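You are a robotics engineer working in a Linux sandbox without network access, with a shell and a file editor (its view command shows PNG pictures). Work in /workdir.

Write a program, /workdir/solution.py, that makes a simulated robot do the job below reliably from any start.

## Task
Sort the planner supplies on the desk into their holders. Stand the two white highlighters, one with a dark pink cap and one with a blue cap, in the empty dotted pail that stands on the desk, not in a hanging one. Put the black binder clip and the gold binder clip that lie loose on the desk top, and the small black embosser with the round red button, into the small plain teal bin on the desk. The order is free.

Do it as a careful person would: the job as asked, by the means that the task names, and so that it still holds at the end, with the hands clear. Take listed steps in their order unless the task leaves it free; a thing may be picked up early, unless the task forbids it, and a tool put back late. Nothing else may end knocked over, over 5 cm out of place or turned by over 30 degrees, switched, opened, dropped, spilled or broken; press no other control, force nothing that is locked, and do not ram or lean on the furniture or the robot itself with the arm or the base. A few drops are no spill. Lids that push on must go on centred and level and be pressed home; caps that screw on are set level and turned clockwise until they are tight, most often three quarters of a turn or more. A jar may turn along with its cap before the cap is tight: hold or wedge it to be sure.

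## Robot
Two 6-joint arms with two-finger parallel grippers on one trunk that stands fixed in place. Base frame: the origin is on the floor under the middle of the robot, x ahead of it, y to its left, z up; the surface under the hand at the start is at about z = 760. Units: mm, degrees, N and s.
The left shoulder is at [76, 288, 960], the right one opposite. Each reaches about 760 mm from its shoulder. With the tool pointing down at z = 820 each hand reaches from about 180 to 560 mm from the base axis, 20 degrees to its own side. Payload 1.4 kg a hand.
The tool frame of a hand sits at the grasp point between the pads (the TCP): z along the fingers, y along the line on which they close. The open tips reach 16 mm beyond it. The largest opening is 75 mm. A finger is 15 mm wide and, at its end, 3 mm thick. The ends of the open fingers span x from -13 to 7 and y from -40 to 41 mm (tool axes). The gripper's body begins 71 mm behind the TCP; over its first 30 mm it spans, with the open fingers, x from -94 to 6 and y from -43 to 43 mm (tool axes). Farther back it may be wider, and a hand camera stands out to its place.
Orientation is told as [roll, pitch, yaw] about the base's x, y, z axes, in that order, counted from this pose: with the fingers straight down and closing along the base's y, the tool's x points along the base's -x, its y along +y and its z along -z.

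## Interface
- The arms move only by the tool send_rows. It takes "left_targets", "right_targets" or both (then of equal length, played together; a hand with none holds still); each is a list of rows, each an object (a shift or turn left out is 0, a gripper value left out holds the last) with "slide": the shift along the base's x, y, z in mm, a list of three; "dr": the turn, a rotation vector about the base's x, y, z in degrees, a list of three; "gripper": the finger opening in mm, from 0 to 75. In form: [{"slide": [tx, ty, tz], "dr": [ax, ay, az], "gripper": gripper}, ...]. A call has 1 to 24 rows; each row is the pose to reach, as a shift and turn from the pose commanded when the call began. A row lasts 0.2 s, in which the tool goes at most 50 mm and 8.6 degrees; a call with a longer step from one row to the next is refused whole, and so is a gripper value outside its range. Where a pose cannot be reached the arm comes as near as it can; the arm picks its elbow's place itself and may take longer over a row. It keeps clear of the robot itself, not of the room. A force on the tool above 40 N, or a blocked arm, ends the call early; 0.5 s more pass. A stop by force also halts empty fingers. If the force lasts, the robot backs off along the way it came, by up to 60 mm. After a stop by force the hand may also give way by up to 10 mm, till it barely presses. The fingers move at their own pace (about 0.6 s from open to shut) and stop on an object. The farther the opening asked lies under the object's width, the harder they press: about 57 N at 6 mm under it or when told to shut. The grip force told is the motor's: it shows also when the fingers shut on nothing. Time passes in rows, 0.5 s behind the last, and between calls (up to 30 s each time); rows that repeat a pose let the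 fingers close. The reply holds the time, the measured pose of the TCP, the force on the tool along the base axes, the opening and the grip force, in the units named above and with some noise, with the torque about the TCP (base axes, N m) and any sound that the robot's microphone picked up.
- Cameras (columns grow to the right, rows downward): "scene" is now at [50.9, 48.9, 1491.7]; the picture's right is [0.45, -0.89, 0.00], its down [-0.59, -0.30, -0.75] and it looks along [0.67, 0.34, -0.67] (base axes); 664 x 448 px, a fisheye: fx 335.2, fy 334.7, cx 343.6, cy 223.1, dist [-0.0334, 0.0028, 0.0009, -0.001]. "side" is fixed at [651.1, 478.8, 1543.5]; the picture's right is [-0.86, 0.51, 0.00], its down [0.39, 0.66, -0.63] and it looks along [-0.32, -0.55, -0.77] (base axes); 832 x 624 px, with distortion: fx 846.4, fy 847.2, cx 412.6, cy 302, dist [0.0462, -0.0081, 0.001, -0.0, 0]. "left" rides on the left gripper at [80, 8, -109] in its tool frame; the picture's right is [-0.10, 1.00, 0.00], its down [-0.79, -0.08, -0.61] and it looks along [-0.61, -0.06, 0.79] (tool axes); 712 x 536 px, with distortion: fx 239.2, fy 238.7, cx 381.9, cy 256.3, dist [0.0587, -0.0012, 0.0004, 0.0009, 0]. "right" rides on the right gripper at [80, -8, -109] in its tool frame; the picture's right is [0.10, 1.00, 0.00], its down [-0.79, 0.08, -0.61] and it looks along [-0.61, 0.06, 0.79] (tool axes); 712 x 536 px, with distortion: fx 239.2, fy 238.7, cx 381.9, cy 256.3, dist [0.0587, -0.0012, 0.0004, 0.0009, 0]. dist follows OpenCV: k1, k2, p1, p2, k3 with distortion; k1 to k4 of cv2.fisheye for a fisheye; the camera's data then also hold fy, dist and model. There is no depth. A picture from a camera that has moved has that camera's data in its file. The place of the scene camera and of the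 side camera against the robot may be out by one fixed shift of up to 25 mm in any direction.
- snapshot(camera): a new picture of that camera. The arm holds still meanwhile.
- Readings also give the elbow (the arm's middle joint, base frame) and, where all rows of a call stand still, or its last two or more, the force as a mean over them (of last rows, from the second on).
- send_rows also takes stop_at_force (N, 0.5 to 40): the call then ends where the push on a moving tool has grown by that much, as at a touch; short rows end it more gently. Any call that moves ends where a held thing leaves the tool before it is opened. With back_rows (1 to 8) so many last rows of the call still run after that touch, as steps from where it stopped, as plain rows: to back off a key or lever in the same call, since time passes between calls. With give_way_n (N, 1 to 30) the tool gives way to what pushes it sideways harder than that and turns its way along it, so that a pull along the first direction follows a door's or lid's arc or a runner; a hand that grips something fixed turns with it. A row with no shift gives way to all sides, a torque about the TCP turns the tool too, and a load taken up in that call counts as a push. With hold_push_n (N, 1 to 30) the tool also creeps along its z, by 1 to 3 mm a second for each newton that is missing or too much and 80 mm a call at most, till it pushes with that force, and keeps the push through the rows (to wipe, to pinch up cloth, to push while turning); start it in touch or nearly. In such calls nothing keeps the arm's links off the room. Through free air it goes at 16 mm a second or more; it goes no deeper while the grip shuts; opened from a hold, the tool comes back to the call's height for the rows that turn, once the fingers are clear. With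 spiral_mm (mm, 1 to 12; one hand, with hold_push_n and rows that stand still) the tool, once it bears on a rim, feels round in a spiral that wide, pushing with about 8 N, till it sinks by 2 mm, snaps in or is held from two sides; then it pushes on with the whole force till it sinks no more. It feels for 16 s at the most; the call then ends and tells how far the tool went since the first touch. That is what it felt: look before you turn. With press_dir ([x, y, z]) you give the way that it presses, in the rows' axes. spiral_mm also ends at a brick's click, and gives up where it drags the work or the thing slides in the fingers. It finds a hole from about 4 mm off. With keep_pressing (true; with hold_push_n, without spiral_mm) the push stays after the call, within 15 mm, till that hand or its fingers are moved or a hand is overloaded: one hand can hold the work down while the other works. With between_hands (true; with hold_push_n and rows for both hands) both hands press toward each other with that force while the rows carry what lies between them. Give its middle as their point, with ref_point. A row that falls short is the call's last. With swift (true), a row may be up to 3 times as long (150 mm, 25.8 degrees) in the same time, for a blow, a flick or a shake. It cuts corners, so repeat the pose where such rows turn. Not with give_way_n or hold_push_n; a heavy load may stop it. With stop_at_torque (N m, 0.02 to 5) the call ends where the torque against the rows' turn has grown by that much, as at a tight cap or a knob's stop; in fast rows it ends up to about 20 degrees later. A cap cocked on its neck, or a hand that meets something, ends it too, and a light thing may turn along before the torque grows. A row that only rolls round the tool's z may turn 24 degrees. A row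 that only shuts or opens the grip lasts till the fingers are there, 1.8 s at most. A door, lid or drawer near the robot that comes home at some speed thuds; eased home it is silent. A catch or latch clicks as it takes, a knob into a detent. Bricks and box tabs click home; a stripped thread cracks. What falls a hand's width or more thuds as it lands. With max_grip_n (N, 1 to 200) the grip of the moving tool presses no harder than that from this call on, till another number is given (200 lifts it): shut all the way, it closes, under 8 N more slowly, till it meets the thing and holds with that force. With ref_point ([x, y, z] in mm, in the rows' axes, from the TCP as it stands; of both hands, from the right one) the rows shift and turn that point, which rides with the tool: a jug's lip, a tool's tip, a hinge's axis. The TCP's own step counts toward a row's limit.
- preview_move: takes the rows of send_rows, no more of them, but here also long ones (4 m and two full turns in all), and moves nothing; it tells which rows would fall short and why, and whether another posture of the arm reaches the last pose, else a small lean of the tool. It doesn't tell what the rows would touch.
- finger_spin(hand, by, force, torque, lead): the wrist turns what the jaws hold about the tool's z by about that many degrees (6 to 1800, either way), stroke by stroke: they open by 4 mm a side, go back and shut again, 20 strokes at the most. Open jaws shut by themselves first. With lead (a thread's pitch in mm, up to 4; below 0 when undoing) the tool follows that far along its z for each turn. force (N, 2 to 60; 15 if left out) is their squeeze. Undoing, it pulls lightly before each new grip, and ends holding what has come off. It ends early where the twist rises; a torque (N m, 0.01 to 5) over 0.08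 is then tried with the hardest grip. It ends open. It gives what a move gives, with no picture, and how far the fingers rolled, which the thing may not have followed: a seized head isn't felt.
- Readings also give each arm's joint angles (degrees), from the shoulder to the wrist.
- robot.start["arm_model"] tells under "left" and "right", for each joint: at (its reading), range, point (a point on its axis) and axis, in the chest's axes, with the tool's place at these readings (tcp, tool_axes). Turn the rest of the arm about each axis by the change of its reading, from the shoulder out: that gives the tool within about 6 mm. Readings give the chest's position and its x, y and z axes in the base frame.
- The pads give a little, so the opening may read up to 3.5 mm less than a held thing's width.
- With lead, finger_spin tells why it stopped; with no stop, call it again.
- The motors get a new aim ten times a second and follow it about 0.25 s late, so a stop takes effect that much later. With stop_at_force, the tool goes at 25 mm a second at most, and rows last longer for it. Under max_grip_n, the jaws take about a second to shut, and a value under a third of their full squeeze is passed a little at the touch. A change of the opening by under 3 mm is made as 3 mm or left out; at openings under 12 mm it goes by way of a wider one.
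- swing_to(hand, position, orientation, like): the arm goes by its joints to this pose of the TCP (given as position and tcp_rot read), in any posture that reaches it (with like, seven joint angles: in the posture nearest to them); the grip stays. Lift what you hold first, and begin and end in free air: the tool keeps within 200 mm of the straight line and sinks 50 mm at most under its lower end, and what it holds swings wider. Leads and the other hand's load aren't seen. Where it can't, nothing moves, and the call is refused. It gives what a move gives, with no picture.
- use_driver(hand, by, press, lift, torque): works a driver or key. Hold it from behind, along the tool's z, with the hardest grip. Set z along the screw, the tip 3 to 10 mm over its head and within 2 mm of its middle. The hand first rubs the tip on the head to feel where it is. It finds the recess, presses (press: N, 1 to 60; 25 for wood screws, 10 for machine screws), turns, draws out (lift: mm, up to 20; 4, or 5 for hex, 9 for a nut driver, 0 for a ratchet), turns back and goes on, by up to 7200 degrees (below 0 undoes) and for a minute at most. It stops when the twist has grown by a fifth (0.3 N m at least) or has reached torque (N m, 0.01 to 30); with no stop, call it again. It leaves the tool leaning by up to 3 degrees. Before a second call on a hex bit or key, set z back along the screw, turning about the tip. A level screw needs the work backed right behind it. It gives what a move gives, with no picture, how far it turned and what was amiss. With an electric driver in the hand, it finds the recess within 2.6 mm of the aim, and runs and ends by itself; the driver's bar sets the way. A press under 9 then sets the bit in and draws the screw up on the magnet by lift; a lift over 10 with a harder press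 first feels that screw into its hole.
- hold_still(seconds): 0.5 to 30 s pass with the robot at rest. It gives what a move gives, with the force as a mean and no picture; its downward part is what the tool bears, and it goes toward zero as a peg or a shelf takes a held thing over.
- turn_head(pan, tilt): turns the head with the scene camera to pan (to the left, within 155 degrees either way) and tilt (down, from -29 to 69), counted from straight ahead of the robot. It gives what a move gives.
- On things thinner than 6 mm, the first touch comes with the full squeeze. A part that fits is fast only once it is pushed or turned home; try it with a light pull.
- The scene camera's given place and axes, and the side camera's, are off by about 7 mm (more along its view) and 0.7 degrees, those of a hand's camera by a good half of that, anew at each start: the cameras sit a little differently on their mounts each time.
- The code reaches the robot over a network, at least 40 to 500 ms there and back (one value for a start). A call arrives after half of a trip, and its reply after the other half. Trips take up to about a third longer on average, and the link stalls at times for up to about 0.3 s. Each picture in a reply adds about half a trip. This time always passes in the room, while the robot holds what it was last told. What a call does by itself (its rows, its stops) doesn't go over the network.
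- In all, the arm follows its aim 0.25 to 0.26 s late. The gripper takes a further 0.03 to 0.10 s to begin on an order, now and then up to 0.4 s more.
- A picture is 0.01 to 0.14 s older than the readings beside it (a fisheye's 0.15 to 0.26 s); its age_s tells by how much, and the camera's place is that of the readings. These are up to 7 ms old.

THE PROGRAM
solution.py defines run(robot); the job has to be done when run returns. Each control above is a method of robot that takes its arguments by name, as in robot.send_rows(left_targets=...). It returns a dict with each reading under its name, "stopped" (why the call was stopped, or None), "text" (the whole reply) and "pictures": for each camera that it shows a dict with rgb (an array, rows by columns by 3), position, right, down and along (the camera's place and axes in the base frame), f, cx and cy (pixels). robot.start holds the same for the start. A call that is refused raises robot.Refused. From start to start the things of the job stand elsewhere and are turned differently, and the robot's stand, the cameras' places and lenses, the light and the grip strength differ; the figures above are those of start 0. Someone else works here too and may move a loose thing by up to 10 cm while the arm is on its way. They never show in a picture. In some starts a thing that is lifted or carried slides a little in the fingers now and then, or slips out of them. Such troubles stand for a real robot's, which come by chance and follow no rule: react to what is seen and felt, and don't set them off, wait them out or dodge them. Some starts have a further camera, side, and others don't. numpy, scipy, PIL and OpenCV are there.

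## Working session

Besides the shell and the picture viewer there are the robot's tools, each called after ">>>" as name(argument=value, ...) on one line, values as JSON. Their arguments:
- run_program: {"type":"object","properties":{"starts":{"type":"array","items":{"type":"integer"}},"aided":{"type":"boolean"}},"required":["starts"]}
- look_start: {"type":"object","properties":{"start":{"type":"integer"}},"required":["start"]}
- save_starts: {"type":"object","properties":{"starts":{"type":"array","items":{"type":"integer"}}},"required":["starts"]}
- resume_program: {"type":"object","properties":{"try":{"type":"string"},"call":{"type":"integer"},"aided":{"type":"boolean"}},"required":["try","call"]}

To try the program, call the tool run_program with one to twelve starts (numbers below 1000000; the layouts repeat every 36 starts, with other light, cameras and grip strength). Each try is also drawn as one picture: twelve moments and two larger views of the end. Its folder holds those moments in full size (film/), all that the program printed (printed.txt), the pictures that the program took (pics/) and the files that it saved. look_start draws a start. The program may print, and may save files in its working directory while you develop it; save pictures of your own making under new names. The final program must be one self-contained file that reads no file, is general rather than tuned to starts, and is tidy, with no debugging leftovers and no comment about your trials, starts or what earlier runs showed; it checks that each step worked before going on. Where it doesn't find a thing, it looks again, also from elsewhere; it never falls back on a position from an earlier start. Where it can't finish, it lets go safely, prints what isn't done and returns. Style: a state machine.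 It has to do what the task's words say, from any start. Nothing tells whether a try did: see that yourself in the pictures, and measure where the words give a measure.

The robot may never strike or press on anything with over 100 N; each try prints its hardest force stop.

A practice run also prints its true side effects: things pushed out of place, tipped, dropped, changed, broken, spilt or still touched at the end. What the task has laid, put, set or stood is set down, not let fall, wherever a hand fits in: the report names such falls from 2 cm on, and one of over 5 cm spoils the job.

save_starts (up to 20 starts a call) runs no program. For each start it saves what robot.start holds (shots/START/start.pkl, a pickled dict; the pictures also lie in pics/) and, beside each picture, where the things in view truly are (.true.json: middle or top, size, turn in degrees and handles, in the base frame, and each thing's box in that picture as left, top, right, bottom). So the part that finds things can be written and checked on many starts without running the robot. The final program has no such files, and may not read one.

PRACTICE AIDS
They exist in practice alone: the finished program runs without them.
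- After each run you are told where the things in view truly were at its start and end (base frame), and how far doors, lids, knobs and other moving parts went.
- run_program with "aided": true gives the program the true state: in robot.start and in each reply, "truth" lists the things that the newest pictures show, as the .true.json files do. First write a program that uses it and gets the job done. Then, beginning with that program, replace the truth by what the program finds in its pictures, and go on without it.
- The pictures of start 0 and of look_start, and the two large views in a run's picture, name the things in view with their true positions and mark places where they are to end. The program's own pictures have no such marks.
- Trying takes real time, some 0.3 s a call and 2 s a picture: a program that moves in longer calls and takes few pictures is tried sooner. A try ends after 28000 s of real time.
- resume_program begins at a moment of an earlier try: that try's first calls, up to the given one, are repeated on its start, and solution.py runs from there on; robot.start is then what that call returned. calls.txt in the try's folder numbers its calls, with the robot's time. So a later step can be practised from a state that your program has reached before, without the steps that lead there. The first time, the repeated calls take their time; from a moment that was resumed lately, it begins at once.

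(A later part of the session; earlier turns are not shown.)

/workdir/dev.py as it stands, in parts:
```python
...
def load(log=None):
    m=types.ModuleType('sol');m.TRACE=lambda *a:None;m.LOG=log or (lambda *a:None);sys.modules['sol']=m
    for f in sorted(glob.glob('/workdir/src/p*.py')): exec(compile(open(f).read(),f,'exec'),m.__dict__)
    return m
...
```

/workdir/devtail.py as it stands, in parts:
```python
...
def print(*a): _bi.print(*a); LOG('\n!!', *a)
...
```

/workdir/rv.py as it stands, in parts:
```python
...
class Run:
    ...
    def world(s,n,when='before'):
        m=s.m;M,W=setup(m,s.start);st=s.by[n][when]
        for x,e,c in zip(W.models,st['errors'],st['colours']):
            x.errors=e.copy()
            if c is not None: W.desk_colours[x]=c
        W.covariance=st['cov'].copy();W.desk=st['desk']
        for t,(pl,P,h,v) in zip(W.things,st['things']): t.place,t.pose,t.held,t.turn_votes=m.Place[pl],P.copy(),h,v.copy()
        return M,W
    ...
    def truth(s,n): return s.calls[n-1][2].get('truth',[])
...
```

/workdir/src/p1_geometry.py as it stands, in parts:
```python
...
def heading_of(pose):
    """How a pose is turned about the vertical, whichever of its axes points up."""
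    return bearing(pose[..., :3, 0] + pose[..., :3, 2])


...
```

>>> run_program(starts=[34,35,30,33,32,23], aided=true)

```text
start 34: the program ran to its end; ended at 449 s after 216 calls; force stops 0; side effects: none; picture: runs/014_start34/film.png
truly, at the start (base frame, mm): highlighter middle [507.0, 22.0, 766.0], turned 8.0 degrees; highlighter middle [352.0, -202.0, 766.0], turned 103.0 degrees; flower embosser middle [650.0, 57.0, 770.0], turned 103.0 degrees; mini bin middle [393.0, 189.0, 790.0], turned -150.0 degrees; binder clip middle [349.0, 73.0, 768.0], turned 162.0 degrees; binder clip middle [342.0, -14.0, 768.0], turned -105.0 degrees; dotted pail middle [504.0, -109.0, 845.0], turned -167.0 degrees; washi tape roll middle [500.0, 330.0, 767.0], turned -90.0 degrees; artificial succulent middle [645.0, 147.0, 827.0], turned -90.0 degrees; embosser button middle [650.0, 60.0, 801.0], slid to -0.0 (shut 0.0, open 7.0)
truly, at the end (base frame, mm): highlighter middle [487.0, -84.0, 831.0], turned -84.0 degrees; third dotted pail top [504.0, -109.0, 764.0], turned -167.0 degrees; highlighter middle [518.0, -131.0, 829.0], turned 111.0 degrees; flower embosser middle [492.0, 141.0, 787.0], turned 11.0 degrees; mini bin middle [393.0, 188.0, 790.0], turned -150.0 degrees; binder clip middle [387.0, 165.0, 772.0], turned -150.0 degrees; binder clip middle [365.0, 190.0, 772.0], turned -137.0 degrees; paint brush middle [435.0, 610.0, 764.0], turned -87.0 degrees; foil press power button middle [522.0, -677.0, 818.0], slid to -0.0 (shut 0.0, open 2.0)
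truly, parts that move: embosser button slides from 0 (shut) to 7 (open) mm: -0 at the start, -0 to -0 on the way, -0 at the end; foil press power button slides from 0 (shut) to 2 (open) mm: -0 at the start, -0 to -0 on the way, -0 at the end; hutch drawer slides from 0 (shut) to 164 (open) mm: 0 at the start, 0 to 0 on the way, 0 at the end; desk cupboard door turns from 0 (shut) to 100 (open) degrees: 0 at the start, 0 to 0 on the way, 0 at the end; stapler arm turns from 0 (shut) to 9 (open) degrees: -0 at the start, -0 to -0 on the way, -0 at the end
drop embosser [507.  86. 860.]
carry: the embosser has slipped out of the fingers
Done: the gold clip is in the bin.
Done: the black clip is in the bin.
Not done: the embosser is not in the bin.
Done: the blue highlighter is in the pail.
Done: the pink highlighter is in the pail.
real 898 cpu 91 calls 216 pics 66

start 35: the program ran to its end; ended at 351 s after 191 calls; force stops 0; side effects: none; picture: runs/014_start35/film.png
truly, at the start (base frame, mm): highlighter middle [516.0, -4.0, 766.0], turned 3.0 degrees; third dotted pail top [548.0, -92.0, 764.0], turned 158.0 degrees; highlighter middle [433.0, 80.0, 766.0], turned 4.0 degrees; flower embosser middle [650.0, 27.0, 770.0], turned -66.0 degrees; mini bin middle [528.0, 254.0, 790.0], turned -91.0 degrees; binder clip middle [435.0, 136.0, 768.0], turned 8.0 degrees; binder clip middle [338.0, 228.0, 768.0], turned -157.0 degrees; dotted pail middle [548.0, -92.0, 845.0], turned 158.0 degrees; washi tape roll middle [500.0, 380.0, 767.0], turned -90.0 degrees; artificial succulent middle [645.0, 197.0, 827.0], turned -90.0 degrees; embosser button middle [651.0, 24.0, 801.0], slid to -0.0 (shut 0.0, open 7.0)
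truly, at the end (base frame, mm): highlighter middle [533.0, -76.0, 828.0], turned -20.0 degrees; third dotted pail top [548.0, -92.0, 764.0], turned 158.0 degrees; highlighter middle [559.0, -119.0, 831.0], turned -54.0 degrees; flower embosser middle [525.0, 271.0, 774.0], turned 0.0 degrees; mini bin middle [528.0, 254.0, 790.0], turned -91.0 degrees; binder clip middle [510.0, 235.0, 772.0], turned -92.0 degrees; binder clip middle [541.0, 232.0, 772.0], turned 4.0 degrees; paint brush middle [435.0, 660.0, 764.0], turned -87.0 degrees
truly, parts that move: embosser button slides from 0 (shut) to 7 (open) mm: -0 at the start, -0 to -0 on the way, -0 at the end; foil press power button slides from 0 (shut) to 2 (open) mm: -0 at the start, -0 to -0 on the way, -0 at the end; hutch drawer slides from 0 (shut) to 164 (open) mm: 0 at the start, 0 to 0 on the way, 0 at the end
drop embosser [544.  61. 875.]
carry: the embosser has slipped out of the fingers
Done: the gold clip is in the bin.
Done: the black clip is in the bin.
Done: the embosser is in the bin.
Done: the blue highlighter is in the pail.
Done: the pink highlighter is in the pail.
real 679 cpu 48 calls 191 pics 65

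start 30: the program ran to its end; ended at 602 s after 293 calls; force stops 0; side effects: pail was pushed out of place; picture: runs/014_start30/film.png
truly, at the start (base frame, mm): highlighter middle [483.0, -45.0, 766.0], turned 133.0 degrees; highlighter middle [354.0, -16.0, 766.0], turned -81.0 degrees; flower embosser middle [554.0, 152.0, 770.0], turned 63.0 degrees; mini bin middle [377.0, 237.0, 790.0], turned 137.0 degrees; binder clip middle [462.0, 83.0, 768.0], turned 115.0 degrees; binder clip middle [520.0, 74.0, 768.0], turned 101.0 degrees; felt pen middle [539.0, -494.0, 821.0], turned -93.0 degrees; embosser button middle [556.0, 155.0, 801.0], slid to -0.0 (shut 0.0, open 7.0); washi tape roll middle [500.0, 330.0, 767.0], turned -90.0 degrees; foil press middle [568.0, -499.0, 792.0], turned -90.0 degrees; foil press power button middle [522.0, -677.0, 818.0], slid to -0.0 (shut 0.0, open 2.0); artificial succulent middle [645.0, 147.0, 827.0], turned -90.0 degrees; foil press reverse button middle [522.0, -727.0, 818.0], slid to -0.0 (shut 0.0, open 2.0); dotted pail middle [623.0, -65.0, 845.0], turned 179.0 degrees
truly, at the end (base frame, mm): highlighter middle [623.0, -120.0, 829.0], turned -64.0 degrees; third dotted pail top [607.0, -101.0, 764.0], turned -88.0 degrees; highlighter middle [620.0, -104.0, 826.0], turned 136.0 degrees; flower embosser middle [555.0, 154.0, 782.0], turned 20.0 degrees; mini bin middle [377.0, 237.0, 790.0], turned 137.0 degrees; binder clip middle [402.0, 234.0, 772.0], turned -34.0 degrees; binder clip middle [374.0, 215.0, 772.0], turned 139.0 degrees; paint brush middle [435.0, 610.0, 764.0], turned -87.0 degrees
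truly, parts that move: embosser button slides from 0 (shut) to 7 (open) mm: -0 at the start, -0 to -0 on the way, -0 at the end; foil press power button slides from 0 (shut) to 2 (open) mm: -0 at the start, -0 to -0 on the way, -0 at the end; foil press reverse button slides from 0 (shut) to 2 (open) mm: -0 at the start, -0 to -0 on the way, -0 at the end; foil press heat dial turns from 0 (shut) to 100 (open) degrees: 0 at the start, 0 to 0 on the way, 0 at the end; hutch drawer slides from 0 (shut) to 164 (open) mm: 0 at the start, 0 to 0 on the way, 0 at the end; first striped planner cover turns from 0 (shut) to 175 (open) degrees: 0 at the start, 0 to 0 on the way, 0 at the end; second striped planner cover turns from 0 (shut) to 175 (open) degrees: 0 at the start, 0 to 0 on the way, 0 at the end
drop embosser [505. 124. 844.]
carry: the embosser has slipped out of the fingers
Done: the gold clip is in the bin.
Done: the black clip is in the bin.
Not done: the embosser is not in the bin.
Done: the blue highlighter is in the pail.
Done: the pink highlighter is in the pail.
real 1183 cpu 89 calls 293 pics 99

start 33: the program ran to its end; ended at 372 s after 200 calls; force stops 0; side effects: none; picture: runs/014_start33/film.png
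truly, at the start (base frame, mm): highlighter middle [524.0, -77.0, 766.0], turned -54.0 degrees; third dotted pail top [645.0, -146.0, 764.0], turned -95.0 degrees; highlighter middle [418.0, -158.0, 766.0], turned -121.0 degrees; flower embosser middle [638.0, -7.0, 770.0], turned 163.0 degrees; mini bin middle [518.0, 212.0, 790.0], turned 128.0 degrees; binder clip middle [524.0, 78.0, 768.0], turned 153.0 degrees; binder clip middle [463.0, 50.0, 768.0], turned -78.0 degrees; dotted pail middle [645.0, -146.0, 845.0], turned -95.0 degrees; embosser button middle [635.0, -6.0, 801.0], slid to -0.0 (shut 0.0, open 7.0)
truly, at the end (base frame, mm): highlighter middle [631.0, -154.0, 827.0], turned 24.0 degrees; third dotted pail top [645.0, -146.0, 764.0], turned -95.0 degrees; highlighter middle [619.0, -133.0, 831.0], turned 1.0 degrees; flower embosser middle [526.0, 202.0, 783.0], turned -149.0 degrees; mini bin middle [517.0, 212.0, 790.0], turned 128.0 degrees; binder clip middle [491.0, 219.0, 772.0], turned -52.0 degrees; binder clip middle [515.0, 241.0, 772.0], turned -145.0 degrees; paint brush middle [485.0, 610.0, 764.0], turned -87.0 degrees
truly, parts that move: embosser button slides from 0 (shut) to 7 (open) mm: -0 at the start, -0 to -0 on the way, -0 at the end; hutch drawer slides from 0 (shut) to 164 (open) mm: 0 at the start, 0 to 0 on the way, 0 at the end; foil press power button slides from 0 (shut) to 2 (open) mm: -0 at the start, -0 to -0 on the way, -0 at the end; second striped planner cover turns from 0 (shut) to 175 (open) degrees: 0 at the start, 0 to 0 on the way, 0 at the end; first striped planner cover turns from 0 (shut) to 175 (open) degrees: 0 at the start, 0 to 0 on the way, 0 at the end; foil press reverse button slides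 from 0 (shut) to 2 (open) mm: -0 at the start, -0 to -0 on the way, -0 at the end; foil press heat dial turns from 0 (shut) to 100 (open) degrees: 0 at the start, 0 to 0 on the way, 0 at the end
drop embosser [557.  12. 829.]
carry: the embosser has slipped out of the fingers
Done: the gold clip is in the bin.
Done: the black clip is in the bin.
Done: the embosser is in the bin.
Done: the blue highlighter is in the pail.
Done: the pink highlighter is in the pail.
real 712 cpu 46 calls 200 pics 69

start 32: the program ran to its end; ended at 368 s after 220 calls; force stops 0; side effects: none; picture: runs/014_start32/film.png
truly, at the start (base frame, mm): highlighter middle [432.0, -156.0, 766.0], turned -82.0 degrees; highlighter middle [349.0, -189.0, 766.0], turned -107.0 degrees; flower embosser middle [592.0, -61.0, 770.0], turned -4.0 degrees; mini bin middle [391.0, 184.0, 790.0], turned -78.0 degrees; binder clip middle [381.0, -11.0, 768.0], turned -51.0 degrees; binder clip middle [532.0, 43.0, 768.0], turned 173.0 degrees; dotted pail middle [566.0, -169.0, 845.0], turned 53.0 degrees; embosser button middle [595.0, -62.0, 801.0], slid to -0.0 (shut 0.0, open 7.0); washi tape roll middle [500.0, 280.0, 767.0], turned -90.0 degrees; artificial succulent middle [645.0, 97.0, 827.0], turned -90.0 degrees
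truly, at the end (base frame, mm): highlighter middle [555.0, -165.0, 829.0], turned -48.0 degrees; highlighter middle [548.0, -154.0, 829.0], turned 152.0 degrees; flower embosser middle [376.0, 172.0, 798.0], turned 102.0 degrees; mini bin middle [385.0, 184.0, 790.0], turned -77.0 degrees; binder clip middle [395.0, 212.0, 772.0], turned 92.0 degrees; binder clip middle [362.0, 207.0, 772.0], turned -77.0 degrees; paint brush middle [435.0, 560.0, 764.0], turned -87.0 degrees
truly, parts that move: embosser button slides from 0 (shut) to 7 (open) mm: -0 at the start, -0 to -0 on the way, -0 at the end; foil press power button slides from 0 (shut) to 2 (open) mm: -0 at the start, -0 to -0 on the way, -0 at the end; foil press reverse button slides from 0 (shut) to 2 (open) mm: -0 at the start, -0 to -0 on the way, -0 at the end; foil press heat dial turns from 0 (shut) to 100 (open) degrees: 0 at the start, 0 to 0 on the way, 0 at the end; hutch drawer slides from 0 (shut) to 164 (open) mm: 0 at the start, 0 to 0 on the way, 0 at the end; stapler arm turns from 0 (shut) to 9 (open) degrees: -0 at the start, -0 to -0 on the way, -0 at the end; first striped planner cover turns from 0 (shut) to 175 (open) degrees: 0 at the start, 0 to 0 on the way, 0 at the end
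drop embosser [573. -47. 826.]
carry: the embosser has slipped out of the fingers
Done: the gold clip is in the bin.
Done: the black clip is in the bin.
Done: the embosser is in the bin.
Done: the blue highlighter is in the pail.
Done: the pink highlighter is in the pail.
real 761 cpu 47 calls 220 pics 70

start 23: the program ran to its end; ended at 634 s after 317 calls; force stops 1, the hardest at 40 N; side effects: none; picture: runs/014_start23/film.png
truly, at the start (base frame, mm): highlighter middle [372.0, -39.0, 766.0], turned 89.0 degrees; highlighter middle [410.0, -203.0, 766.0], turned -3.0 degrees; flower embosser middle [649.0, 60.0, 770.0], turned -7.0 degrees; mini bin middle [418.0, 201.0, 790.0], turned -65.0 degrees; binder clip middle [576.0, -45.0, 768.0], turned -96.0 degrees; binder clip middle [469.0, 56.0, 768.0], turned -143.0 degrees; dotted pail middle [475.0, -95.0, 845.0], turned -35.0 degrees; washi tape roll middle [500.0, 330.0, 767.0], turned -90.0 degrees; artificial succulent middle [645.0, 147.0, 827.0], turned -90.0 degrees; embosser button middle [652.0, 59.0, 801.0], slid to -0.0 (shut 0.0, open 7.0)
truly, at the end (base frame, mm): highlighter middle [497.0, -77.0, 830.0], turned -179.0 degrees; third dotted pail top [475.0, -95.0, 764.0], turned -35.0 degrees; highlighter middle [446.0, -98.0, 830.0], turned -32.0 degrees; flower embosser middle [423.0, 186.0, 783.0], turned 30.0 degrees; mini bin middle [416.0, 202.0, 790.0], turned -64.0 degrees; binder clip middle [420.0, 234.0, 772.0], turned 119.0 degrees; binder clip middle [393.0, 215.0, 772.0], turned -128.0 degrees; paint brush middle [435.0, 610.0, 764.0], turned -87.0 degrees; foil press power button middle [522.0, -677.0, 818.0], slid to -0.0 (shut 0.0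, open 2.0)
truly, parts that move: embosser button slides from 0 (shut) to 7 (open) mm: -0 at the start, -0 to 0.7 on the way, -0 at the end; foil press power button slides from 0 (shut) to 2 (open) mm: -0 at the start, -0 to -0 on the way, -0 at the end; hutch drawer slides from 0 (shut) to 164 (open) mm: 0 at the start, 0 to 0 on the way, 0 at the end; leather album cover turns from 0 (shut) to 175 (open) degrees: 0 at the start, 0 to 0 on the way, 0 at the end; first striped planner cover turns from 0 (shut) to 175 (open) degrees: 0 at the start, 0 to 0 on the way, 0 at the end
grip: stopped in row 1 (right hand): the force on the tool passed its limit at 40 N (the readings are from after the stop); the commanded pose is now the measured one
drop embosser [575.  38. 841.]
carry: the embosser has slipped out of the fingers
Done: the gold clip is in the bin.
Done: the black clip is in the bin.
Done: the embosser is in the bin.
Done: the blue highlighter is in the pail.
Done: the pink highlighter is in the pail.
real 1295 cpu 140 calls 317 pics 99
```

```bash
cd /workdir && cat lg.py; python3 lg.py 014_start30 | awk '/drop embosser/{f=1} f' | cut -c1-260 | head -120
```

```text
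"""lg.py RUN [from to] : compact log (no moves unless M=1)"""
import sys,re,glob,os
d=sorted(glob.glob(f'/workdir/runs/{sys.argv[1]}*'))[-1] if not os.path.isdir('/workdir/runs/'+sys.argv[1]) else '/workdir/runs/'+sys.argv[1]
a,b=(int(sys.argv[2]),int(sys.argv[3])) if len(sys.argv)>2 else (0,9999);k=0;out=''
for l in open(d+'/dev.txt'):
    l=re.sub(r' +',' ',l.strip()).replace('[ ','[');n=re.match(r'(?:pic )?(\d+) ',l)
    if n: k=int(n[1])
    if not a<=k<=b: continue
    if l[:1].isdigit():
        if os.environ.get('M') or '##' in l: out+='\n  '+l[:230]
        else: out+=' .'
    elif l.startswith('pic') and not os.environ.get('V'):
        l=re.sub(r' (?:bin|pail|blue|pink|embos|gold|black) (?:0\.[6-9]\d|1\.\d\d)(?:/[\d.]+)?(?=[ d]|$)| (?:tips|plant|tape) [-\d./]+(?=[ d]|$)|desk \[.*?\] \S+ \S+|(?<=\d) \[[^]]{34,}\]','',l);out+=' |'+l[4:].replace(' left:','L').replace(' right:','R').replace(' scene:','S')
    else: out+='\n'+(l if os.environ.get('V') else re.sub(r'^== (\w+) (\w+) (?:clip |highlighter )?(l|r)\w+',r'\1 \2 \3',l))
print(out)
!! drop embosser [505. 124. 844.] . .
!! carry: the embosser has slipped out of the fingers
RECOVER embosser r
CALIBRATE embosser r
SURVEY embosser r . . |102S inside:embos 0.12 embos 0.00/0.83 gold 0.00/0.19 black 0.00
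CHOOSE embosser r emb 7.0 emb 12.2 emb 6.3 emb 20.9 emb* 3.6 emb* 4.9 emb* 3.2 emb* 10.6 blu 2.4 blu 17.7 blu 0.9 blu 0.8
APPROACH blue r . . |105R pink 0.87(13) cost 0.53 0.45 [0. 0. -0.03 -56. 10. 0.04 27.44] . . . |109R cost 0.45 0.45 [0. 0. -0.03 -56. 10. 0.04 27.44] . . . . |114R cost 0.45 0.46 [0. 0. -0.03 -56. 10. 0.04 27.44] .
GRIP blue r .
LIFT blue r . |118R held:blue 0.96>0.97 [0.1 0.1 -1. 0. 0.5 0.1]
SIGHT blue r . |120R held:blue 0.68>0.69 [0. 0.2 -0.1 0. -0. 0.1] embos 1.07(23)
CARRY blue r cost 0.28 [0.8 -0.22 -0.05 4.28 16.47 7.52 -6.75 23.63] .
LOWER blue r |122R held:blue 0.77>0.85 [0. -0.4 1.7 -0.2 -0.2 -0.4] |123S cost 0.28 0.27 . . |126R |127S cost 0.27 0.27 . |129R pail 0.49 cost 0.27 0.27 .
CARRY blue r cost 0.27 [0.78 -0.22 -0.03 4.21 15.35 7.61 -6.77 25.43] .
LOWER blue r |132R held:blue 0.87>0.90 [-0.9 0.1 -0.8 0. 0.8 0. ] |133S pail 1.11(29) cost 0.27 0.3 . . . |137R |138S pail 1.25(15) cost 0.3 0.3 . |140R |141S cost 0.3 0.3 .
CARRY blue r cost 0.29 [0.79 -0.21 -0.03 -0.05 15.65 7.96 -3.43 26.28] .
LOWER blue r |144R held:blue 0.88>0.91 [0.3 -0.2 1.5 -0.1 -0.9 -0.3] |145S cost 0.29 0.28 . . |148R |149S cost 0.28 0.28 . . |152R |153S cost 0.28 0.28 .
CARRY blue r cost 0.27 [0.72 -0.2 0. -2.5 15.79 7.9 -0.86 27.2 ] .
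LOWER blue r |156R held:blue 0.93>0.93 [-0. -0. -0.1 0. 0. -0. ] |157S cost 0.27 0.27 . . . . |162R |163S cost 0.27 0.27 . |165R |166S cost 0.27 0.27
RELEASE blue r . .
VERIFY blue r . |170R inside:blue 0.77 pink 1.12(29) embos 1.13(18)
SURVEY blue r . |172S pail 1.15(12) blue 0.00/0.27 gold 0.00/0.22 black 0.00
CHOOSE blue r emb 10.5 emb 19.2 emb 6.0 emb 20.5 emb* 4.4 emb* 3.9 emb* 3.1 emb* 10.1 pin 51.1 pin 3.5 pin 0.6 pin 1.7
APPROACH pink r . . |175R cost 0.35 0.28 . . . |179R cost 0.28 0.28 . . . . |184R cost 0.28 0.28
GRIP pink r .
LIFT pink r . |187R held:pink 1.03>1.06 [0.3 0. 0.4 -0.1 -0. -0. ]
SIGHT pink r . |189R held:pink 0.84>0.84 [0.2 -0. -0.3 -0. 0.2 -0. ] embos 1.10(12)
CARRY pink r cost 0.25 [-0.39 0.14 0.11 -17.63 12.96 6.72 -23.23 13.54] .
LOWER pink r |191R held:pink 0.75>0.75 [0. 0. -0.4 0. 0.2 0.1] |192S cost 0.25 0.25 . . |195R |196S pail 1.01(36) cost 0.25 0.27 . . . |200R pail 0.93(23) .
CARRY pink r cost 0.21 [-0.26 0.05 0.12 -15.01 12.37 6.15 -23.72 18.74] .
LOWER pink r |203R held:pink 0.00>0.00 [0. 0. 0. 0. 0. 0.] |204S pail 0.23 cost 0.21 0.21 . . . |208R |209S pail 0.47 cost 0.21 1.7 . . . |213R pail 0.97(17) cost 1.7 2.22 .
RELEASE pink r . .
VERIFY pink r . |218R inside:pink 0.53 embos 1.05(26)
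SURVEY pink r . |220S pail 0.98(18) blue 0.00/0.28 pink 0.00/0.15 gold 0.00 black 0.00
CHOOSE pink r emb 11.0 emb 13.4 emb 7.1 emb 11.2 emb* 4.0 emb* 2.5 emb* 1.4 emb* 9.3
APPROACH embosser r . . |223R embos 0.98(15) cost 1.0 0.85 . . . |227R cost 0.85 0.84 . |229R embos 0.52 cost 0.84 0.84 .
CHOOSE embosser r emb 16.4 emb 28.6 emb 6.0 emb 14.0 emb* 3.7 emb* 2.4 emb* 1.5 emb* 13.4
APPROACH embosser r . |232R embos 1.02(21) cost 1.04 0.9 [1.03 0.77 -0.03 0. 4.98 0.5 20.59] . . . |236R embos 0.74(28) cost 0.9 0.91 [1.03 0.77 -0.03 0. 4.98 0.5 20.59] . . |239R embos 0.61(35) cost 0.91 0.91 [1.03 0.77 -0.03 0. 4.98 0.5 20.59] .
CHOOSE embosser r emb 9.8 emb 15.7 emb 6.0 emb 16.7 emb* 3.3 emb* 4.3 emb* 1.3 emb* 8.2
APPROACH embosser r . |242R embos 0.95(57) cost 0.88 0.84 . . . |246R embos 0.81(28) cost 0.84 0.83 . . . . |251R embos 0.64(20) cost 0.83 0.83 .
CHOOSE embosser r emb 5.9 emb 6.9 emb 5.3 emb 27.5 emb* 2.1 emb* 2.0 emb* 1.2 emb* 7.4
APPROACH embosser r . |254R embos 1.18(43) cost 0.89 0.81 [1.05 0.71 0.07 0. 7.15 0.21 24.53] . . . |258R cost 0.81 0.81 [1.05 0.71 0.07 0. 7.15 0.21 24.53] . . . |262R cost 0.81 0.81 [1.05 0.71 0.07 0. 7.15 0.21 24.53] .
CHOOSE embosser r emb 4.3 emb 11.9 emb 5.1 emb 16.3
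APPROACH embosser l . . . |267L bin 0.51 embos 0.99(14) cost 0.92 0.74 [1.04 0.73 0.04 0. 4.24 0.84 25.56] . . . . |272L embos 0.81(31) cost 0.74 0.81 [1.04 0.73 0.04 0. 4.24 0.84 25.56] . . . |276L embos 0.62(17) cost 0.81 0.81 [1.04 0.73 0.04 0. 4.24 0.84 25
CHOOSE embosser l emb 6.9 emb 12.3 emb 4.7 emb 16.8
APPROACH embosser r . . . . |282R embos 0.88(56) cost 1.32 1.17 [1.05 0.76 0.15 0. 6.44 0.56 17.91] . . . . |287R embos 0.86(36) cost 1.17 1.16 [1.05 0.76 0.15 0. 6.44 0.56 17.91] . . |290R embos 0.87(13) cost 1.16 1.55 [1.05 0.76 0.15 0. 6.44 0.56 17.91] .
CHOOSE embosser r
FINISH embosser r . .
!! Done: the gold clip is in the bin.
!! Done: the black clip is in the bin.
!! Not done: the embosser is not in the bin.
!! Done: the blue highlighter is in the pail.
!! Done: the pink highlighter is in the pail.
!! real 1183 cpu 89 calls 293 pics 99
```

```bash
cd /workdir && M=1 V=1 python3 lg.py 014_start30 118 170 | cut -c1-200; cat rv.py tt.py; python3 tt.py 014_start30 pail | head -50
```

```text
pic 118 right: held:blue 0.96>0.97 [0.1 0.1 -1. 0. 0.5 0.1] pink 0.73 embos 0.77 tape 1.07
== SIGHT blue highlighter right
  119 r t252 n15 at[498.7 -105.4 972. ] lag[1.9 3. -4.8] F[3 2 1] g11.8
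pic 120 right: held:blue 0.68>0.69 [0. 0.2 -0.1 0. -0. 0.1] pail 1.05 pink 0.92 embos 1.07(23) plant 1.18 tape 1.16
== CARRY blue highlighter right cost 0.28 [0.8 -0.22 -0.05 4.28 16.47 7.52 -6.75 23.63]
  121 r t259 n20 at[570.9 -50.6 1023.8] lag[-1.7 3.7 -1.4] F[-6 0 0] g11.8
== LOWER blue highlighter right
pic 122 right: held:blue 0.77>0.85 [0. -0.4 1.7 -0.2 -0.2 -0.4]
pic 123 scene: bin 1.06 pail 1.14 pink 1.26 embos 0.86 plant 1.19 tape 1.63 cost 0.28 0.27 [0.78 -0.22 -0.04 3.55 16.42 7.54 -6.75 23.27]
  124 r t262 n5 at[577.4 -57.3 1006.1] lag[-1.2 3.2 6.3] F[-1 1 2] g11.8 err[0.3 -0.6 7.7]
  125 r t264 n7 at[585.9 -59.2 948.5] lag[0.2 1.8 3.4] F[-6 0 0] g11.8 err[0.4 -1.6 -2.7]
pic 126 right: bin 0.85 tape 1.09
pic 127 scene: bin 1.05 pail 1.27 pink 1.30 embos 0.85 plant 1.19 tape 1.63 cost 0.27 0.27 [0.78 -0.22 -0.04 3.55 16.42 7.54 -6.75 23.27]
  128 r t267 n6 at[593.1 -56.9 917.4] lag[0.5 3.7 14.2] F[-3 0 4] g11.8 err[-0.2 1.9 10.7]
pic 129 right: bin 0.87 pail 0.49 embos 0.84 tape 0.77 cost 0.27 0.27 [0.78 -0.22 -0.04 3.55 16.42 7.54 -6.75 23.27]
  130 r t270 n9 at[572.3 -59.1 1000.4] lag[-1.6 0.4 -11.1] F[3 0 -3] g11.8 err[0.1 -2.8 -25. ]
== CARRY blue highlighter right cost 0.27 [0.78 -0.22 -0.03 4.21 15.35 7.61 -6.77 25.43]
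  131 r t275 n16 at[568.2 -51.7 1023.6] lag[-3.5 4.2 -2. ] F[-5 0 0] g11.8
== LOWER blue highlighter right
pic 132 right: held:blue 0.87>0.90 [-0.9 0.1 -0.8 0. 0.8 0. ]
pic 133 scene: bin 1.06 pail 1.11(29) pink 1.27 embos 0.87 plant 1.19 tape 1.66 cost 0.27 0.3 [0.77 -0.21 -0.03 6.01 16.83 7.91 -10.73 21.72]
  134 r t278 n4 at[574. -62.6 1028.1] lag[-2.2 2. 1.1] F[-2 1 2] g11.8 err[1.3 -2.2 3. ]
  135 r t280 n5 at[580. -61.3 1002.2] lag[0.6 0.7 5.4] F[0 0 1] g11.8 err[2.5 -1.4 4.1]
  136 r t282 n7 at[584.7 -58.7 950.2] lag[0.1 1.5 4.8] F[-5 -1 2] g11.8 err[-1.2 0.6 -0.7]
pic 137 right: bin 0.83 tape 1.08
pic 138 scene: bin 1.06 pail 1.25(15) pink 1.30 embos 0.84 plant 1.19 tape 1.62 cost 0.3 0.3 [0.77 -0.21 -0.03 6.01 16.83 7.91 -10.73 21.72]
  139 r t285 n6 at[593.2 -56.9 921.9] lag[0.4 3.9 20.5] F[-6 -1 4] g11.8 err[-0.4 2.3 15.5]
pic 140 right: bin 0.88 embos 0.71 tape 0.59
pic 141 scene: bin 1.06 pail 1.34 pink 1.28 embos 0.83 plant 1.21 tape 1.61 cost 0.3 0.3 [0.77 -0.21 -0.03 6.01 16.83 7.91 -10.73 21.72]
  142 r t289 n9 at[573.3 -62.2 994.2] lag[-1.8 1.4 -11. ] F[-1 -1 -3] g11.8 err[0.6 -1.9 -30.9]
== CARRY blue highlighter right cost 0.29 [0.79 -0.21 -0.03 -0.05 15.65 7.96 -3.43 26.28]
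  143 r t294 n18 at[569.9 -56.8 1027.6] lag[-2. 2.2 2.4] F[-6 0 0] g11.8
== LOWER blue highlighter right
pic 144 right: held:blue 0.88>0.91 [0.3 -0.2 1.5 -0.1 -0.9 -0.3]
pic 145 scene: bin 1.06 pail 1.17 pink 1.27 embos 0.86 plant 1.20 tape 1.62 cost 0.29 0.28 [0.76 -0.21 -0.03 1.17 15.77 8.03 -4.03 24.91]
  146 r t297 n5 at[576.2 -59.5 1003.5] lag[-2.8 2.3 7.3] F[0 0 3] g11.8 err[-0.9 0. 4.8]
  147 r t300 n7 at[584.8 -59.9 946.9] lag[-2.8 4.2 2.9] F[0 0 1] g11.8 err[-0.8 1.7 -4.5]
pic 148 right: bin 0.86 tape 1.04
pic 149 scene: bin 1.06 pail 1.30 pink 1.29 embos 0.82 plant 1.18 tape 1.63 cost 0.28 0.28 [0.76 -0.21 -0.03 1.17 15.77 8.03 -4.03 24.91]
  150 r t302 n4 at[587.1 -62.4 949.5] lag[-1. 3.6 0.9] F[0 1 0] g11.8 err[1.7 -0.6 -2. ]
  151 r t304 n6 at[595. -62.7 925. ] lag[0.9 4.7 19. ] F[-4 -1 4] g11.8 err[1.5 1.1 18.1]
pic 152 right: bin 0.89 embos 0.84 tape 0.78
pic 153 scene: bin 1.05 pail 1.30 pink 1.27 embos 0.84 plant 1.18 tape 1.60 cost 0.28 0.28 [0.76 -0.21 -0.03 1.17 15.77 8.03 -4.03 24.91]
  154 r t308 n9 at[573.8 -63.6 995.5] lag[0.1 -1.1 -11.6] F[2 1 -2] g11.8 err[1.7 -5.3 -30.2]
== CARRY blue highlighter right cost 0.27 [0.72 -0.2 0. -2.5 15.79 7.9 -0.86 27.2 ]
  155 r t314 n22 at[568.9 -57.4 1023.5] lag[-2.5 1.2 -2.1] F[-5 0 0] g11.8
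== LOWER blue highlighter right
pic 156 right: held:blue 0.93>0.93 [-0. -0. -0.1 0. 0. -0. ]
pic 157 scene: bin 1.06 pail 1.16 pink 1.28 embos 0.86 plant 1.18 tape 1.65 cost 0.27 0.27 [0.55 -0.17 0.04 -2.45 17.17 7.87 -6.26 21.8 ]
  158 r t317 n4 at[577. -65.3 1019.5] lag[1.9 -1.7 -8.4] F[4 0 0] g11.8 err[4.4 -2.8 -6.2]
  159 r t318 n4 at[573.2 -61.9 1027.6] lag[2.7 -1.1 -6.3] F[4 0 -1] g11.8 err[0.6 0.6 2. ]
  160 r t320 n5 at[575.7 -62.8 1010.2] lag[1.3 -0. 5.1] F[0 0 2] g11.8 err[-1.2 1.1 11.6]
  161 r t322 n7 at[583.8 -65.5 951.7] lag[1.4 1.1 5.2] F[-4 0 3] g11.8 err[-0.6 1. 0.3]
pic 162 right: plant 0.74 tape 0.77
pic 163 scene: bin 1.06 pail 1.29 pink 1.31 embos 0.82 plant 1.16 tape 1.66 cost 0.27 0.27 [0.55 -0.17 0.04 -2.45 17.17 7.87 -6.26 21.8 ]
  164 r t326 n6 at[588.1 -64.6 917.7] lag[-0.9 5.5 16. ] F[-4 0 4] g11.8 err[-3.1 4.4 10.8]
pic 165 right: plant 0.74
pic 166 scene: bin 1.06 pail 1.27 pink 1.27 embos 0.82 plant 1.20 tape 1.65 cost 0.27 0.27 [0.55 -0.17 0.04 -2.45 17.17 7.87 -6.26 21.8 ]
== RELEASE blue highlighter right
  167 r t328 n2 at[588.4 -64.7 913.5] lag[-0.8 5.4 12.5] F[-3 0 3] g20.8
  168 r t331 n10 at[574.2 -68.3 1002.2] lag[-0.6 -0.9 -11.1] F[0 1 -4] g20.8 err[1.5 -5.9 -23.4]
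== VERIFY blue highlighter right
  169 r t334 n11 at[494.3 -107.2 964. ] lag[0.3 -0.2 -7.9] F[2 -1 -2] g75.0
pic 170 right: tips 0.65 pail 1.31 inside:blue 0.77 pink 1.12(29) embos 1.13(18) plant 1.24 tape 1.13
== SURVEY blue highlighter right
"""rv.py RUN pic... : overlays (magenta before, yellow after)"""
import sys,glob,pickle,os
from dev import *
class Run:
    def __init__(s,name,m):
        s.dir=sorted(glob.glob(f'/workdir/runs/{name}*'))[-1] if not os.path.isdir(f'/workdir/runs/{name}') else f'/workdir/runs/{name}';s.m=m
        s.start,s.calls,s.snaps=pickle.load(open(s.dir+'/dev.pkl','rb'))
        fs=sorted(f for f in glob.glob(s.dir+'/pics/*') if not f.endswith('json') and not os.path.basename(f).startswith('000'))
        ks=[k for k,c in enumerate(s.calls) if c[0]=='snapshot'];s.files=dict(zip(ks,fs))
        s.by={x['k']+1:x for x in s.snaps}
    def world(s,n,when='before'):
        m=s.m;M,W=setup(m,s.start);st=s.by[n][when]
        for x,e,c in zip(W.models,st['errors'],st['colours']):
            x.errors=e.copy()
            if c is not None: W.desk_colours[x]=c
        W.covariance=st['cov'].copy();W.desk=st['desk']
        for t,(pl,P,h,v) in zip(W.things,st['things']): t.place,t.pose,t.held,t.turn_votes=m.Place[pl],P.copy(),h,v.copy()
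        return M,W
    def view(s,n,when='before'):
        M,W=s.world(n,when);c=s.calls[n-1];cam=c[1]['camera']
        d=dict(c[2]['pictures'][cam]);d['rgb']=cv2.imread(s.files[n-1])[...,::-1].copy()
        return M,W,W.open_view(s.m.Picture(d,M[cam]),s.by[n]['bodies'])
    def truth(s,n): return s.calls[n-1][2].get('truth',[])
if __name__=='__main__':
    m=load();R=Run(sys.argv[1],m);L=[];sc=float(os.environ.get('S',1));crop=eval(os.environ.get('C','None'))
    for n in map(int,sys.argv[2:]):
        _,W0=R.world(n);M,W,v=R.view(n,'after')
        for w in(W0,W):
            for t in w.things:
                if t.place==m.Place.HAND and v.picture.model is not M['scene']: t.pose=v.picture.frames()[0]@t.held
        ex=[(t.shape,t.pose) for t in W0.things if t.place==m.Place.HAND]
        if os.environ.get('RAW'): W.things=[];ex=[]
        im=draw(m,W,v,sc,ex,mask=not os.environ.get('RAW'))
        if crop: im=im[int(crop[1]*sc):int(crop[3]*sc),int(crop[0]*sc):int(crop[2]*sc)].copy()
        cv2.putText(im,str(n),(4,18),0,.6,(0,255,0),2);L.append(im)
    tile(L,int(os.environ.get('N',2)),'/workdir/v/a.png')
"""tt.py RUN name: true track of a thing and the estimate's error"""
from rv import *
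m=load();R=Run(sys.argv[1],m);last=None
for n in sorted(R.by):
    M,W=R.world(n,'after');t=[t for t in W.things if t.name.startswith(sys.argv[2])][0]
    if len(sys.argv)>3 and not int(sys.argv[3])<=n<=int(sys.argv[4]): continue
    c=[(u['centre'],u['yaw']) for u in R.truth(n) if u['name']==KEY[t.name.split()[-1]] and u['centre'][2]<930]
    if c and (c!=last or len(sys.argv)>3): print(n,R.calls[n-1][1]['camera'][0],t.place.name,str(c).replace('.0',''),err(t,R.truth(n)));last=c
6 l DESK [([623, -65, 845], 179)] [ 3.5  2.4 82. ]
122 r DESK [([623, -65, 845], 180)] [  3.1   5.6 -89.7]
126 r DESK [([621, -68, 845], -175)] [ 5.   8.4 85.3]
129 r DESK [([624, -67, 846], -176)] [ 2.7  6.8 86. ]
132 r DESK [([618, -69, 845], -168)] [ 8.7  8.8 78. ]
137 r DESK [([618, -70, 845], -166)] [ 8.4  9.  76.2]
140 r DESK [([622, -69, 846], -167)] [ 4.2  7.5 77.5]
144 r DESK [([619, -69, 845], -167)] [ 7.   7.4 77.5]
152 r DESK [([622, -68, 846], -168)] [ 3.5  5.9 78.6]
156 r DESK [([619, -69, 845], -166)] [ 6.5  7.  76.7]
165 r DESK [([623, -68, 846], -167)] [ 2.   5.8 77.9]
170 r DESK [([628, -70, 845], -165)] [-1.   7.1 77.4]
195 r DESK [([624, -79, 845], -150)] [ 3.7 16.  62.3]
200 r DESK [([620, -98, 845], -119)] [20.7 25.9 36.8]
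208 r DESK [([621, -95, 892], -100)] [19.7 22.9 17.8]
209 s DESK [([622, -95, 892], -100)] [30.  25.2 17.2]
213 r DESK [([641, -104, 845], -101)] [10.7 34.  39.4]
218 r DESK [([607, -101, 845], -88)] [ 3.3 13.5  5.1]
```

```bash
cd /workdir && cat dev.py | head -80; cat > t11.py <<'E'
from rv import *
m=load()
for d in sorted(glob.glob('/workdir/runs/01[1-4]*')):
    R=Run(os.path.basename(d),m);out=os.path.basename(d)
    ns=sorted(R.by)
    tr=None
    for n in ns:
        c=[u for u in R.truth(n) if u['name']=='dotted pail' and u['centre'][2]<930]
        if c: tr=c[0];break
    for n in (ns[0],ns[9],ns[25]):
        M,W=R.world(n,'after');t=W.pail
        v=t.turn_votes[:60]
        out+=f" | {n} err {(m.heading_of(t.pose)/m.DEG-tr['yaw']+90)%180-90:.0f} top {v[0]:.3f} riv {v[8:-8].max():.3f}"
    print(out,tr['centre'][:2],tr['yaw'])
E
OMP_NUM_THREADS=1 python3 t11.py
```

```text
import glob,pickle,time,types,sys,numpy as np,cv2
np.set_printoptions(precision=1,suppress=True,linewidth=200)
def load(log=None):
    m=types.ModuleType('sol');m.TRACE=lambda *a:None;m.LOG=log or (lambda *a:None);sys.modules['sol']=m
    for f in sorted(glob.glob('/workdir/src/p*.py')): exec(compile(open(f).read(),f,'exec'),m.__dict__)
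    return m
def readpose(m,r,h):
    P=m.shift(r[h+'_position']);P[:3,:3]=m.Rotation.from_euler('xyz',r[h+'_tcp_rot'],degrees=True).as_matrix()@np.diag([-1.,1,-1]);return P
def setup(m,start):
    M={'scene':m.HeadModel()}
    for h,s in(('left',1),('right',-1)): M[h]=m.ArmModel(s,m.inverse(readpose(m,start,h))@m.told_pose(start['pictures'][h]))
    return M,m.World(list(M.values()))
def bodies(m,M,r): return np.vstack([M[h].body(M[h].solve(readpose(m,r,h))[0],m.hand_balls(r[h+'_finger_gap'])) for h in('left','right')])
def draw(m,W,view,s=2,extra=(),mask=True):
    im=cv2.resize((255*(view.picture.data['rgb']/255)**.7).astype(np.uint8)[...,::-1],None,fx=s,fy=s,interpolation=cv2.INTER_CUBIC)
    px=lambda q:((q+.5)*s*8-4).round().astype(np.int32)
    if mask: cv2.drawContours(im,cv2.findContours(cv2.resize((view.mask<1).astype(np.uint8),None,fx=s,fy=s),cv2.RETR_LIST,1)[0],-1,(255,120,0),1)
    for sh,P,c in [(t.shape,t.pose,(0,255,255)) for t in W.things if t.place!=m.Place.UNKNOWN]+[(a,b,(255,0,255)) for a,b in extra]:
        for p in sh.parts: cv2.polylines(im,[px(view.outline(p,P[None],90,90)[1][0])],True,c,1,cv2.LINE_AA,3)
    if W.desk is not None: cv2.polylines(im,[px(view.project(m.carry(W.desk,np.vstack([np.linspace(a,b,20) for a,b in zip(m.DESK_EDGE,m.DESK_EDGE[1:])]))))],False,(0,0,255),1,cv2.LINE_AA,3)
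    if W.pail.place==m.Place.DESK:
        for q in px(view.project(m.carry(W.pail.pose,m.HANDLE.points(np.linspace(0,np.pi,11))))): cv2.circle(im,tuple(int(a) for a in q),8,(0,0,255),-1,cv2.LINE_AA,3)
    return im
def tile(L,cols,out):
    h=max(i.shape[0] for i in L);w=max(i.shape[1] for i in L);o=np.zeros((-(-len(L)//cols)*h,cols*w,3),np.uint8)
    for k,i in enumerate(L): o[k//cols*h:k//cols*h+i.shape[0],k%cols*w:k%cols*w+i.shape[1]]=i
    cv2.imwrite(out,o)
KEY={'tape':'washi tape','bin':'mini bin','pail':'dotted pail','plant':'artificial succulent','embosser':'flower embosser','highlighter':'highlighter','clip':'binder clip'}
def err(t,T):
    c=[u for u in T if u['name']==KEY[t.name.split()[-1]]]
    if not c: return np.full(3,np.nan)
    t=types.SimpleNamespace(name=t.name,pose=t.pose.copy())
    if 'clip' in t.name: t.pose[:3,3]-=7*t.pose[:3,1]
    u=min(c,key=lambda u:np.hypot(*(t.pose[:2,3]-u['centre'][:2])));per=180 if t.name in('bin','pail') else 360
    return np.r_[t.pose[:2,3]-u['centre'][:2],(np.degrees(np.arctan2(t.pose[1,0],t.pose[0,0]))-u['yaw']+per/2)%per-per/2]

def tracer(out):
    def T(k,t,*a):
        n=t.name.replace(' highlighter','').replace(' clip','')[:5] if t else 'tips'
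        if k=='score': out(f' {n} {a[0].score:.2f}'+(f'/{a[1].score:.2f}' if a[1].pose is not None else ''))
        if k=='chi': out(f'({a[0]:.0f})')
        if k=='handle': out(f'[{n[0]}{a[0].argmax()*3%180} {a[0].max():.2f}]')
        if k in('inside','held'): out(f' {k}:{n} {a[0].score:.2f}')
    return T
def top(m,W,rows=(),label='',s=.9):
    im=np.full((int(620*s),int(700*s),3),255,np.uint8);px=lambda p:(int((380-p[1])*s),int((780-p[0])*s))
    g=m.grid(780-np.arange(im.shape[0])/s,380-np.arange(im.shape[1])/s,0).reshape(im.shape[1],im.shape[0],3).transpose(1,0,2)
    im[m.edge_margin(m.carry(m.inverse(W.desk),g))<0]=235
    for z,c in((766,200),(815,160),(868,110),(900,70),(922,30)):
        for P,so in W.fixtures()+m.solids_of(W.on_desk()): im[so.distance(m.carry(m.inverse(P),g+[0,0,z]))<.5]=c
    for R,c in zip(rows,((0,0,255),(255,0,0),(0,160,0))):
        for r in R[6:]: cv2.circle(im,px(r),int(r[3]*s),c,1)
    cv2.putText(im,label,(5,im.shape[0]-10),0,.6,(0,0,200),2);return im
011_start38 | 4 err 44 top 0.079 riv 0.077 | 24 err -0 top 0.751 riv 0.296 | 80 err -3 top 1.374 riv 0.276 [547.0, -58.0] -113.0
011_start39 | 4 err 3 top 0.078 riv 0.052 | 23 err 2 top 0.632 riv 0.130 | 80 err 1 top 0.928 riv 0.246 [541.0, -179.0] -168.0
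011_start42 | 4 err 15 top 0.134 riv 0.089 | 23 err 2 top 0.821 riv 0.380 | 72 err 2 top 1.521 riv 0.672 [599.0, -136.0] 28.0
011_start43 | 4 err -9 top 0.117 riv 0.085 | 24 err 2 top 0.895 riv 0.303 | 71 err 5 top 2.264 riv 0.556 [619.0, -114.0] 88.0
011_start44 | 4 err -11 top 0.100 riv 0.047 | 23 err 1 top 0.940 riv 0.213 | 74 err 1 top 1.059 riv 0.247 [564.0, -90.0] 101.0
011_start45 | 4 err 3 top 0.204 riv 0.047 | 23 err -1 top 1.170 riv 0.145 | 76 err 2 top 1.739 riv 0.421 [567.0, -168.0] 16.0
011_start46 | 4 err 83 top 0.086 riv 0.053 | 23 err -1 top 0.695 riv 0.071 | 76 err -0 top 0.837 riv 0.104 [671.0, -118.0] -5.0
011_start49 | 4 err -65 top 0.102 riv 0.102 | 23 err -0 top 0.995 riv 0.279 | 75 err 2 top 1.652 riv 0.417 [642.0, -181.0] 121.0
011_start5 | 4 err 60 top 0.101 riv 0.087 | 23 err -0 top 0.889 riv 0.276 | 73 err 1 top 1.094 riv 0.279 [666.0, -122.0] -153.0
011_start50 | 4 err 3 top 0.091 riv 0.033 | 24 err 4 top 0.859 riv 0.076 | 74 err 0 top 0.929 riv 0.276 [515.0, -53.0] 156.0
011_start51 | 4 err 30 top 0.107 riv 0.087 | 24 err -7 top 0.825 riv 0.381 | 69 err -2 top 1.391 riv 0.638 [494.0, -197.0] 106.0
011_start53 | 4 err 46 top 0.084 riv 0.070 | 23 err 1 top 0.800 riv 0.182 | 75 err -2 top 1.143 riv 0.379 [657.0, -92.0] -153.0
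012_start100 | 4 err 34 top 0.053 riv 0.038 | 24 err 1 top 0.473 riv 0.158 | 75 err 1 top 0.665 riv 0.168 [584.0, -59.0] -105.0
012_start101 | 4 err 0 top 0.134 riv 0.071 | 24 err -2 top 0.898 riv 0.165 | 75 err -4 top 1.315 riv 0.367 [496.0, -194.0] 16.0
012_start103 | 4 err 89 top 0.000 riv 0.000 | 25 err 0 top 0.939 riv 0.057 | 78 err 3 top 1.169 riv 0.146 [419.0, -448.0] -89.0
012_start90 | 4 err -12 top 0.082 riv 0.081 | 24 err 2 top 0.576 riv 0.213 | 77 err 0 top 1.323 riv 0.207 [611.0, -117.0] 87.0
012_start91 | 4 err -2 top 0.052 riv 0.027 | 24 err 5 top 1.039 riv 0.214 | 71 err 3 top 1.220 riv 0.253 [532.0, -48.0] -64.0
012_start92 | 4 err 4 top 0.093 riv 0.034 | 24 err -3 top 1.105 riv 0.058 | 79 err -2 top 1.209 riv 0.126 [541.0, -63.0] 2.0
012_start93 | 4 err 1 top 0.124 riv 0.058 | 24 err -6 top 1.080 riv 0.118 | 79 err -6 top 1.277 riv 0.112 [533.0, -4.0] 98.0
012_start94 | 4 err -2 top 0.105 riv 0.046 | 23 err 5 top 1.059 riv 0.002 | 74 err 1 top 2.267 riv 0.147 [683.0, -55.0] 180.0
012_start96 | 4 err -9 top 0.052 riv 0.041 | 23 err 2 top 0.645 riv 0.144 | 74 err -1 top 1.864 riv 0.772 [562.0, -81.0] -140.0
012_start97 | 4 err 54 top 0.113 riv 0.055 | 24 err -3 top 0.524 riv 0.228 | 72 err -0 top 0.688 riv 0.310 [615.0, -96.0] 28.0
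012_start98 | 4 err 46 top 0.087 riv 0.060 | 24 err -2 top 0.567 riv 0.244 | 77 err -8 top 1.132 riv 0.591 [610.0, -139.0] 31.0
012_start99 | 4 err 14 top 0.102 riv 0.064 | 24 err 2 top 0.620 riv 0.213 | 71 err -1 top 1.169 riv 0.479 [549.0, -198.0] 27.0
013_start30 | 4 err 65 top 0.079 riv 0.077 | 23 err 1 top 0.595 riv 0.299 | 76 err 2 top 1.676 riv 0.556 [623.0, -65.0] 179.0
013_start32 | 4 err -53 top 0.077 riv 0.053 | 24 err 1 top 0.527 riv 0.130 | 91 err 1 top 1.013 riv 0.285 [566.0, -169.0] 53.0
013_start33 | 4 err -23 top 0.069 riv 0.056 | 23 err -7 top 0.642 riv 0.235 | 77 err 1 top 1.492 riv 0.385 [645.0, -146.0] -95.0
013_start34 | 4 err 7 top 0.199 riv 0.105 | 23 err -3 top 1.177 riv 0.121 | 74 err -3 top 2.138 riv 0.119 [504.0, -109.0] -167.0
013_start35 | 4 err -7 top 0.165 riv 0.076 | 23 err -2 top 0.954 riv 0.148 | 72 err -2 top 1.503 riv 0.089 [548.0, -92.0] 158.0
014_start23 | 4 err -1 top 0.208 riv 0.050 | 23 err 6 top 1.398 riv 0.089 | 70 err -3 top 2.837 riv 0.465 [475.0, -95.0] -35.0
014_start30 | 4 err -83 top 0.087 riv 0.086 | 24 err -1 top 0.616 riv 0.363 | 73 err -5 top 0.731 riv 0.514 [623.0, -65.0] 179.0
014_start32 | 4 err -53 top 0.070 riv 0.033 | 24 err -6 top 0.471 riv 0.110 | 76 err -3 top 0.924 riv 0.328 [566.0, -169.0] 53.0
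014_start33 | 4 err -14 top 0.073 riv 0.063 | 23 err -0 top 0.622 riv 0.253 | 69 err 0 top 1.247 riv 0.229 [645.0, -146.0] -95.0
014_start34 | 4 err 6 top 0.205 riv 0.096 | 23 err 0 top 1.422 riv 0.313 | 74 err 2 top 1.961 riv 0.420 [504.0, -109.0] -167.0
014_start35 | 4 err -7 top 0.074 riv 0.030 | 23 err 2 top 0.880 riv 0.028 | 71 err 2 top 1.316 riv 0.041 [548.0, -92.0] 158.0
```

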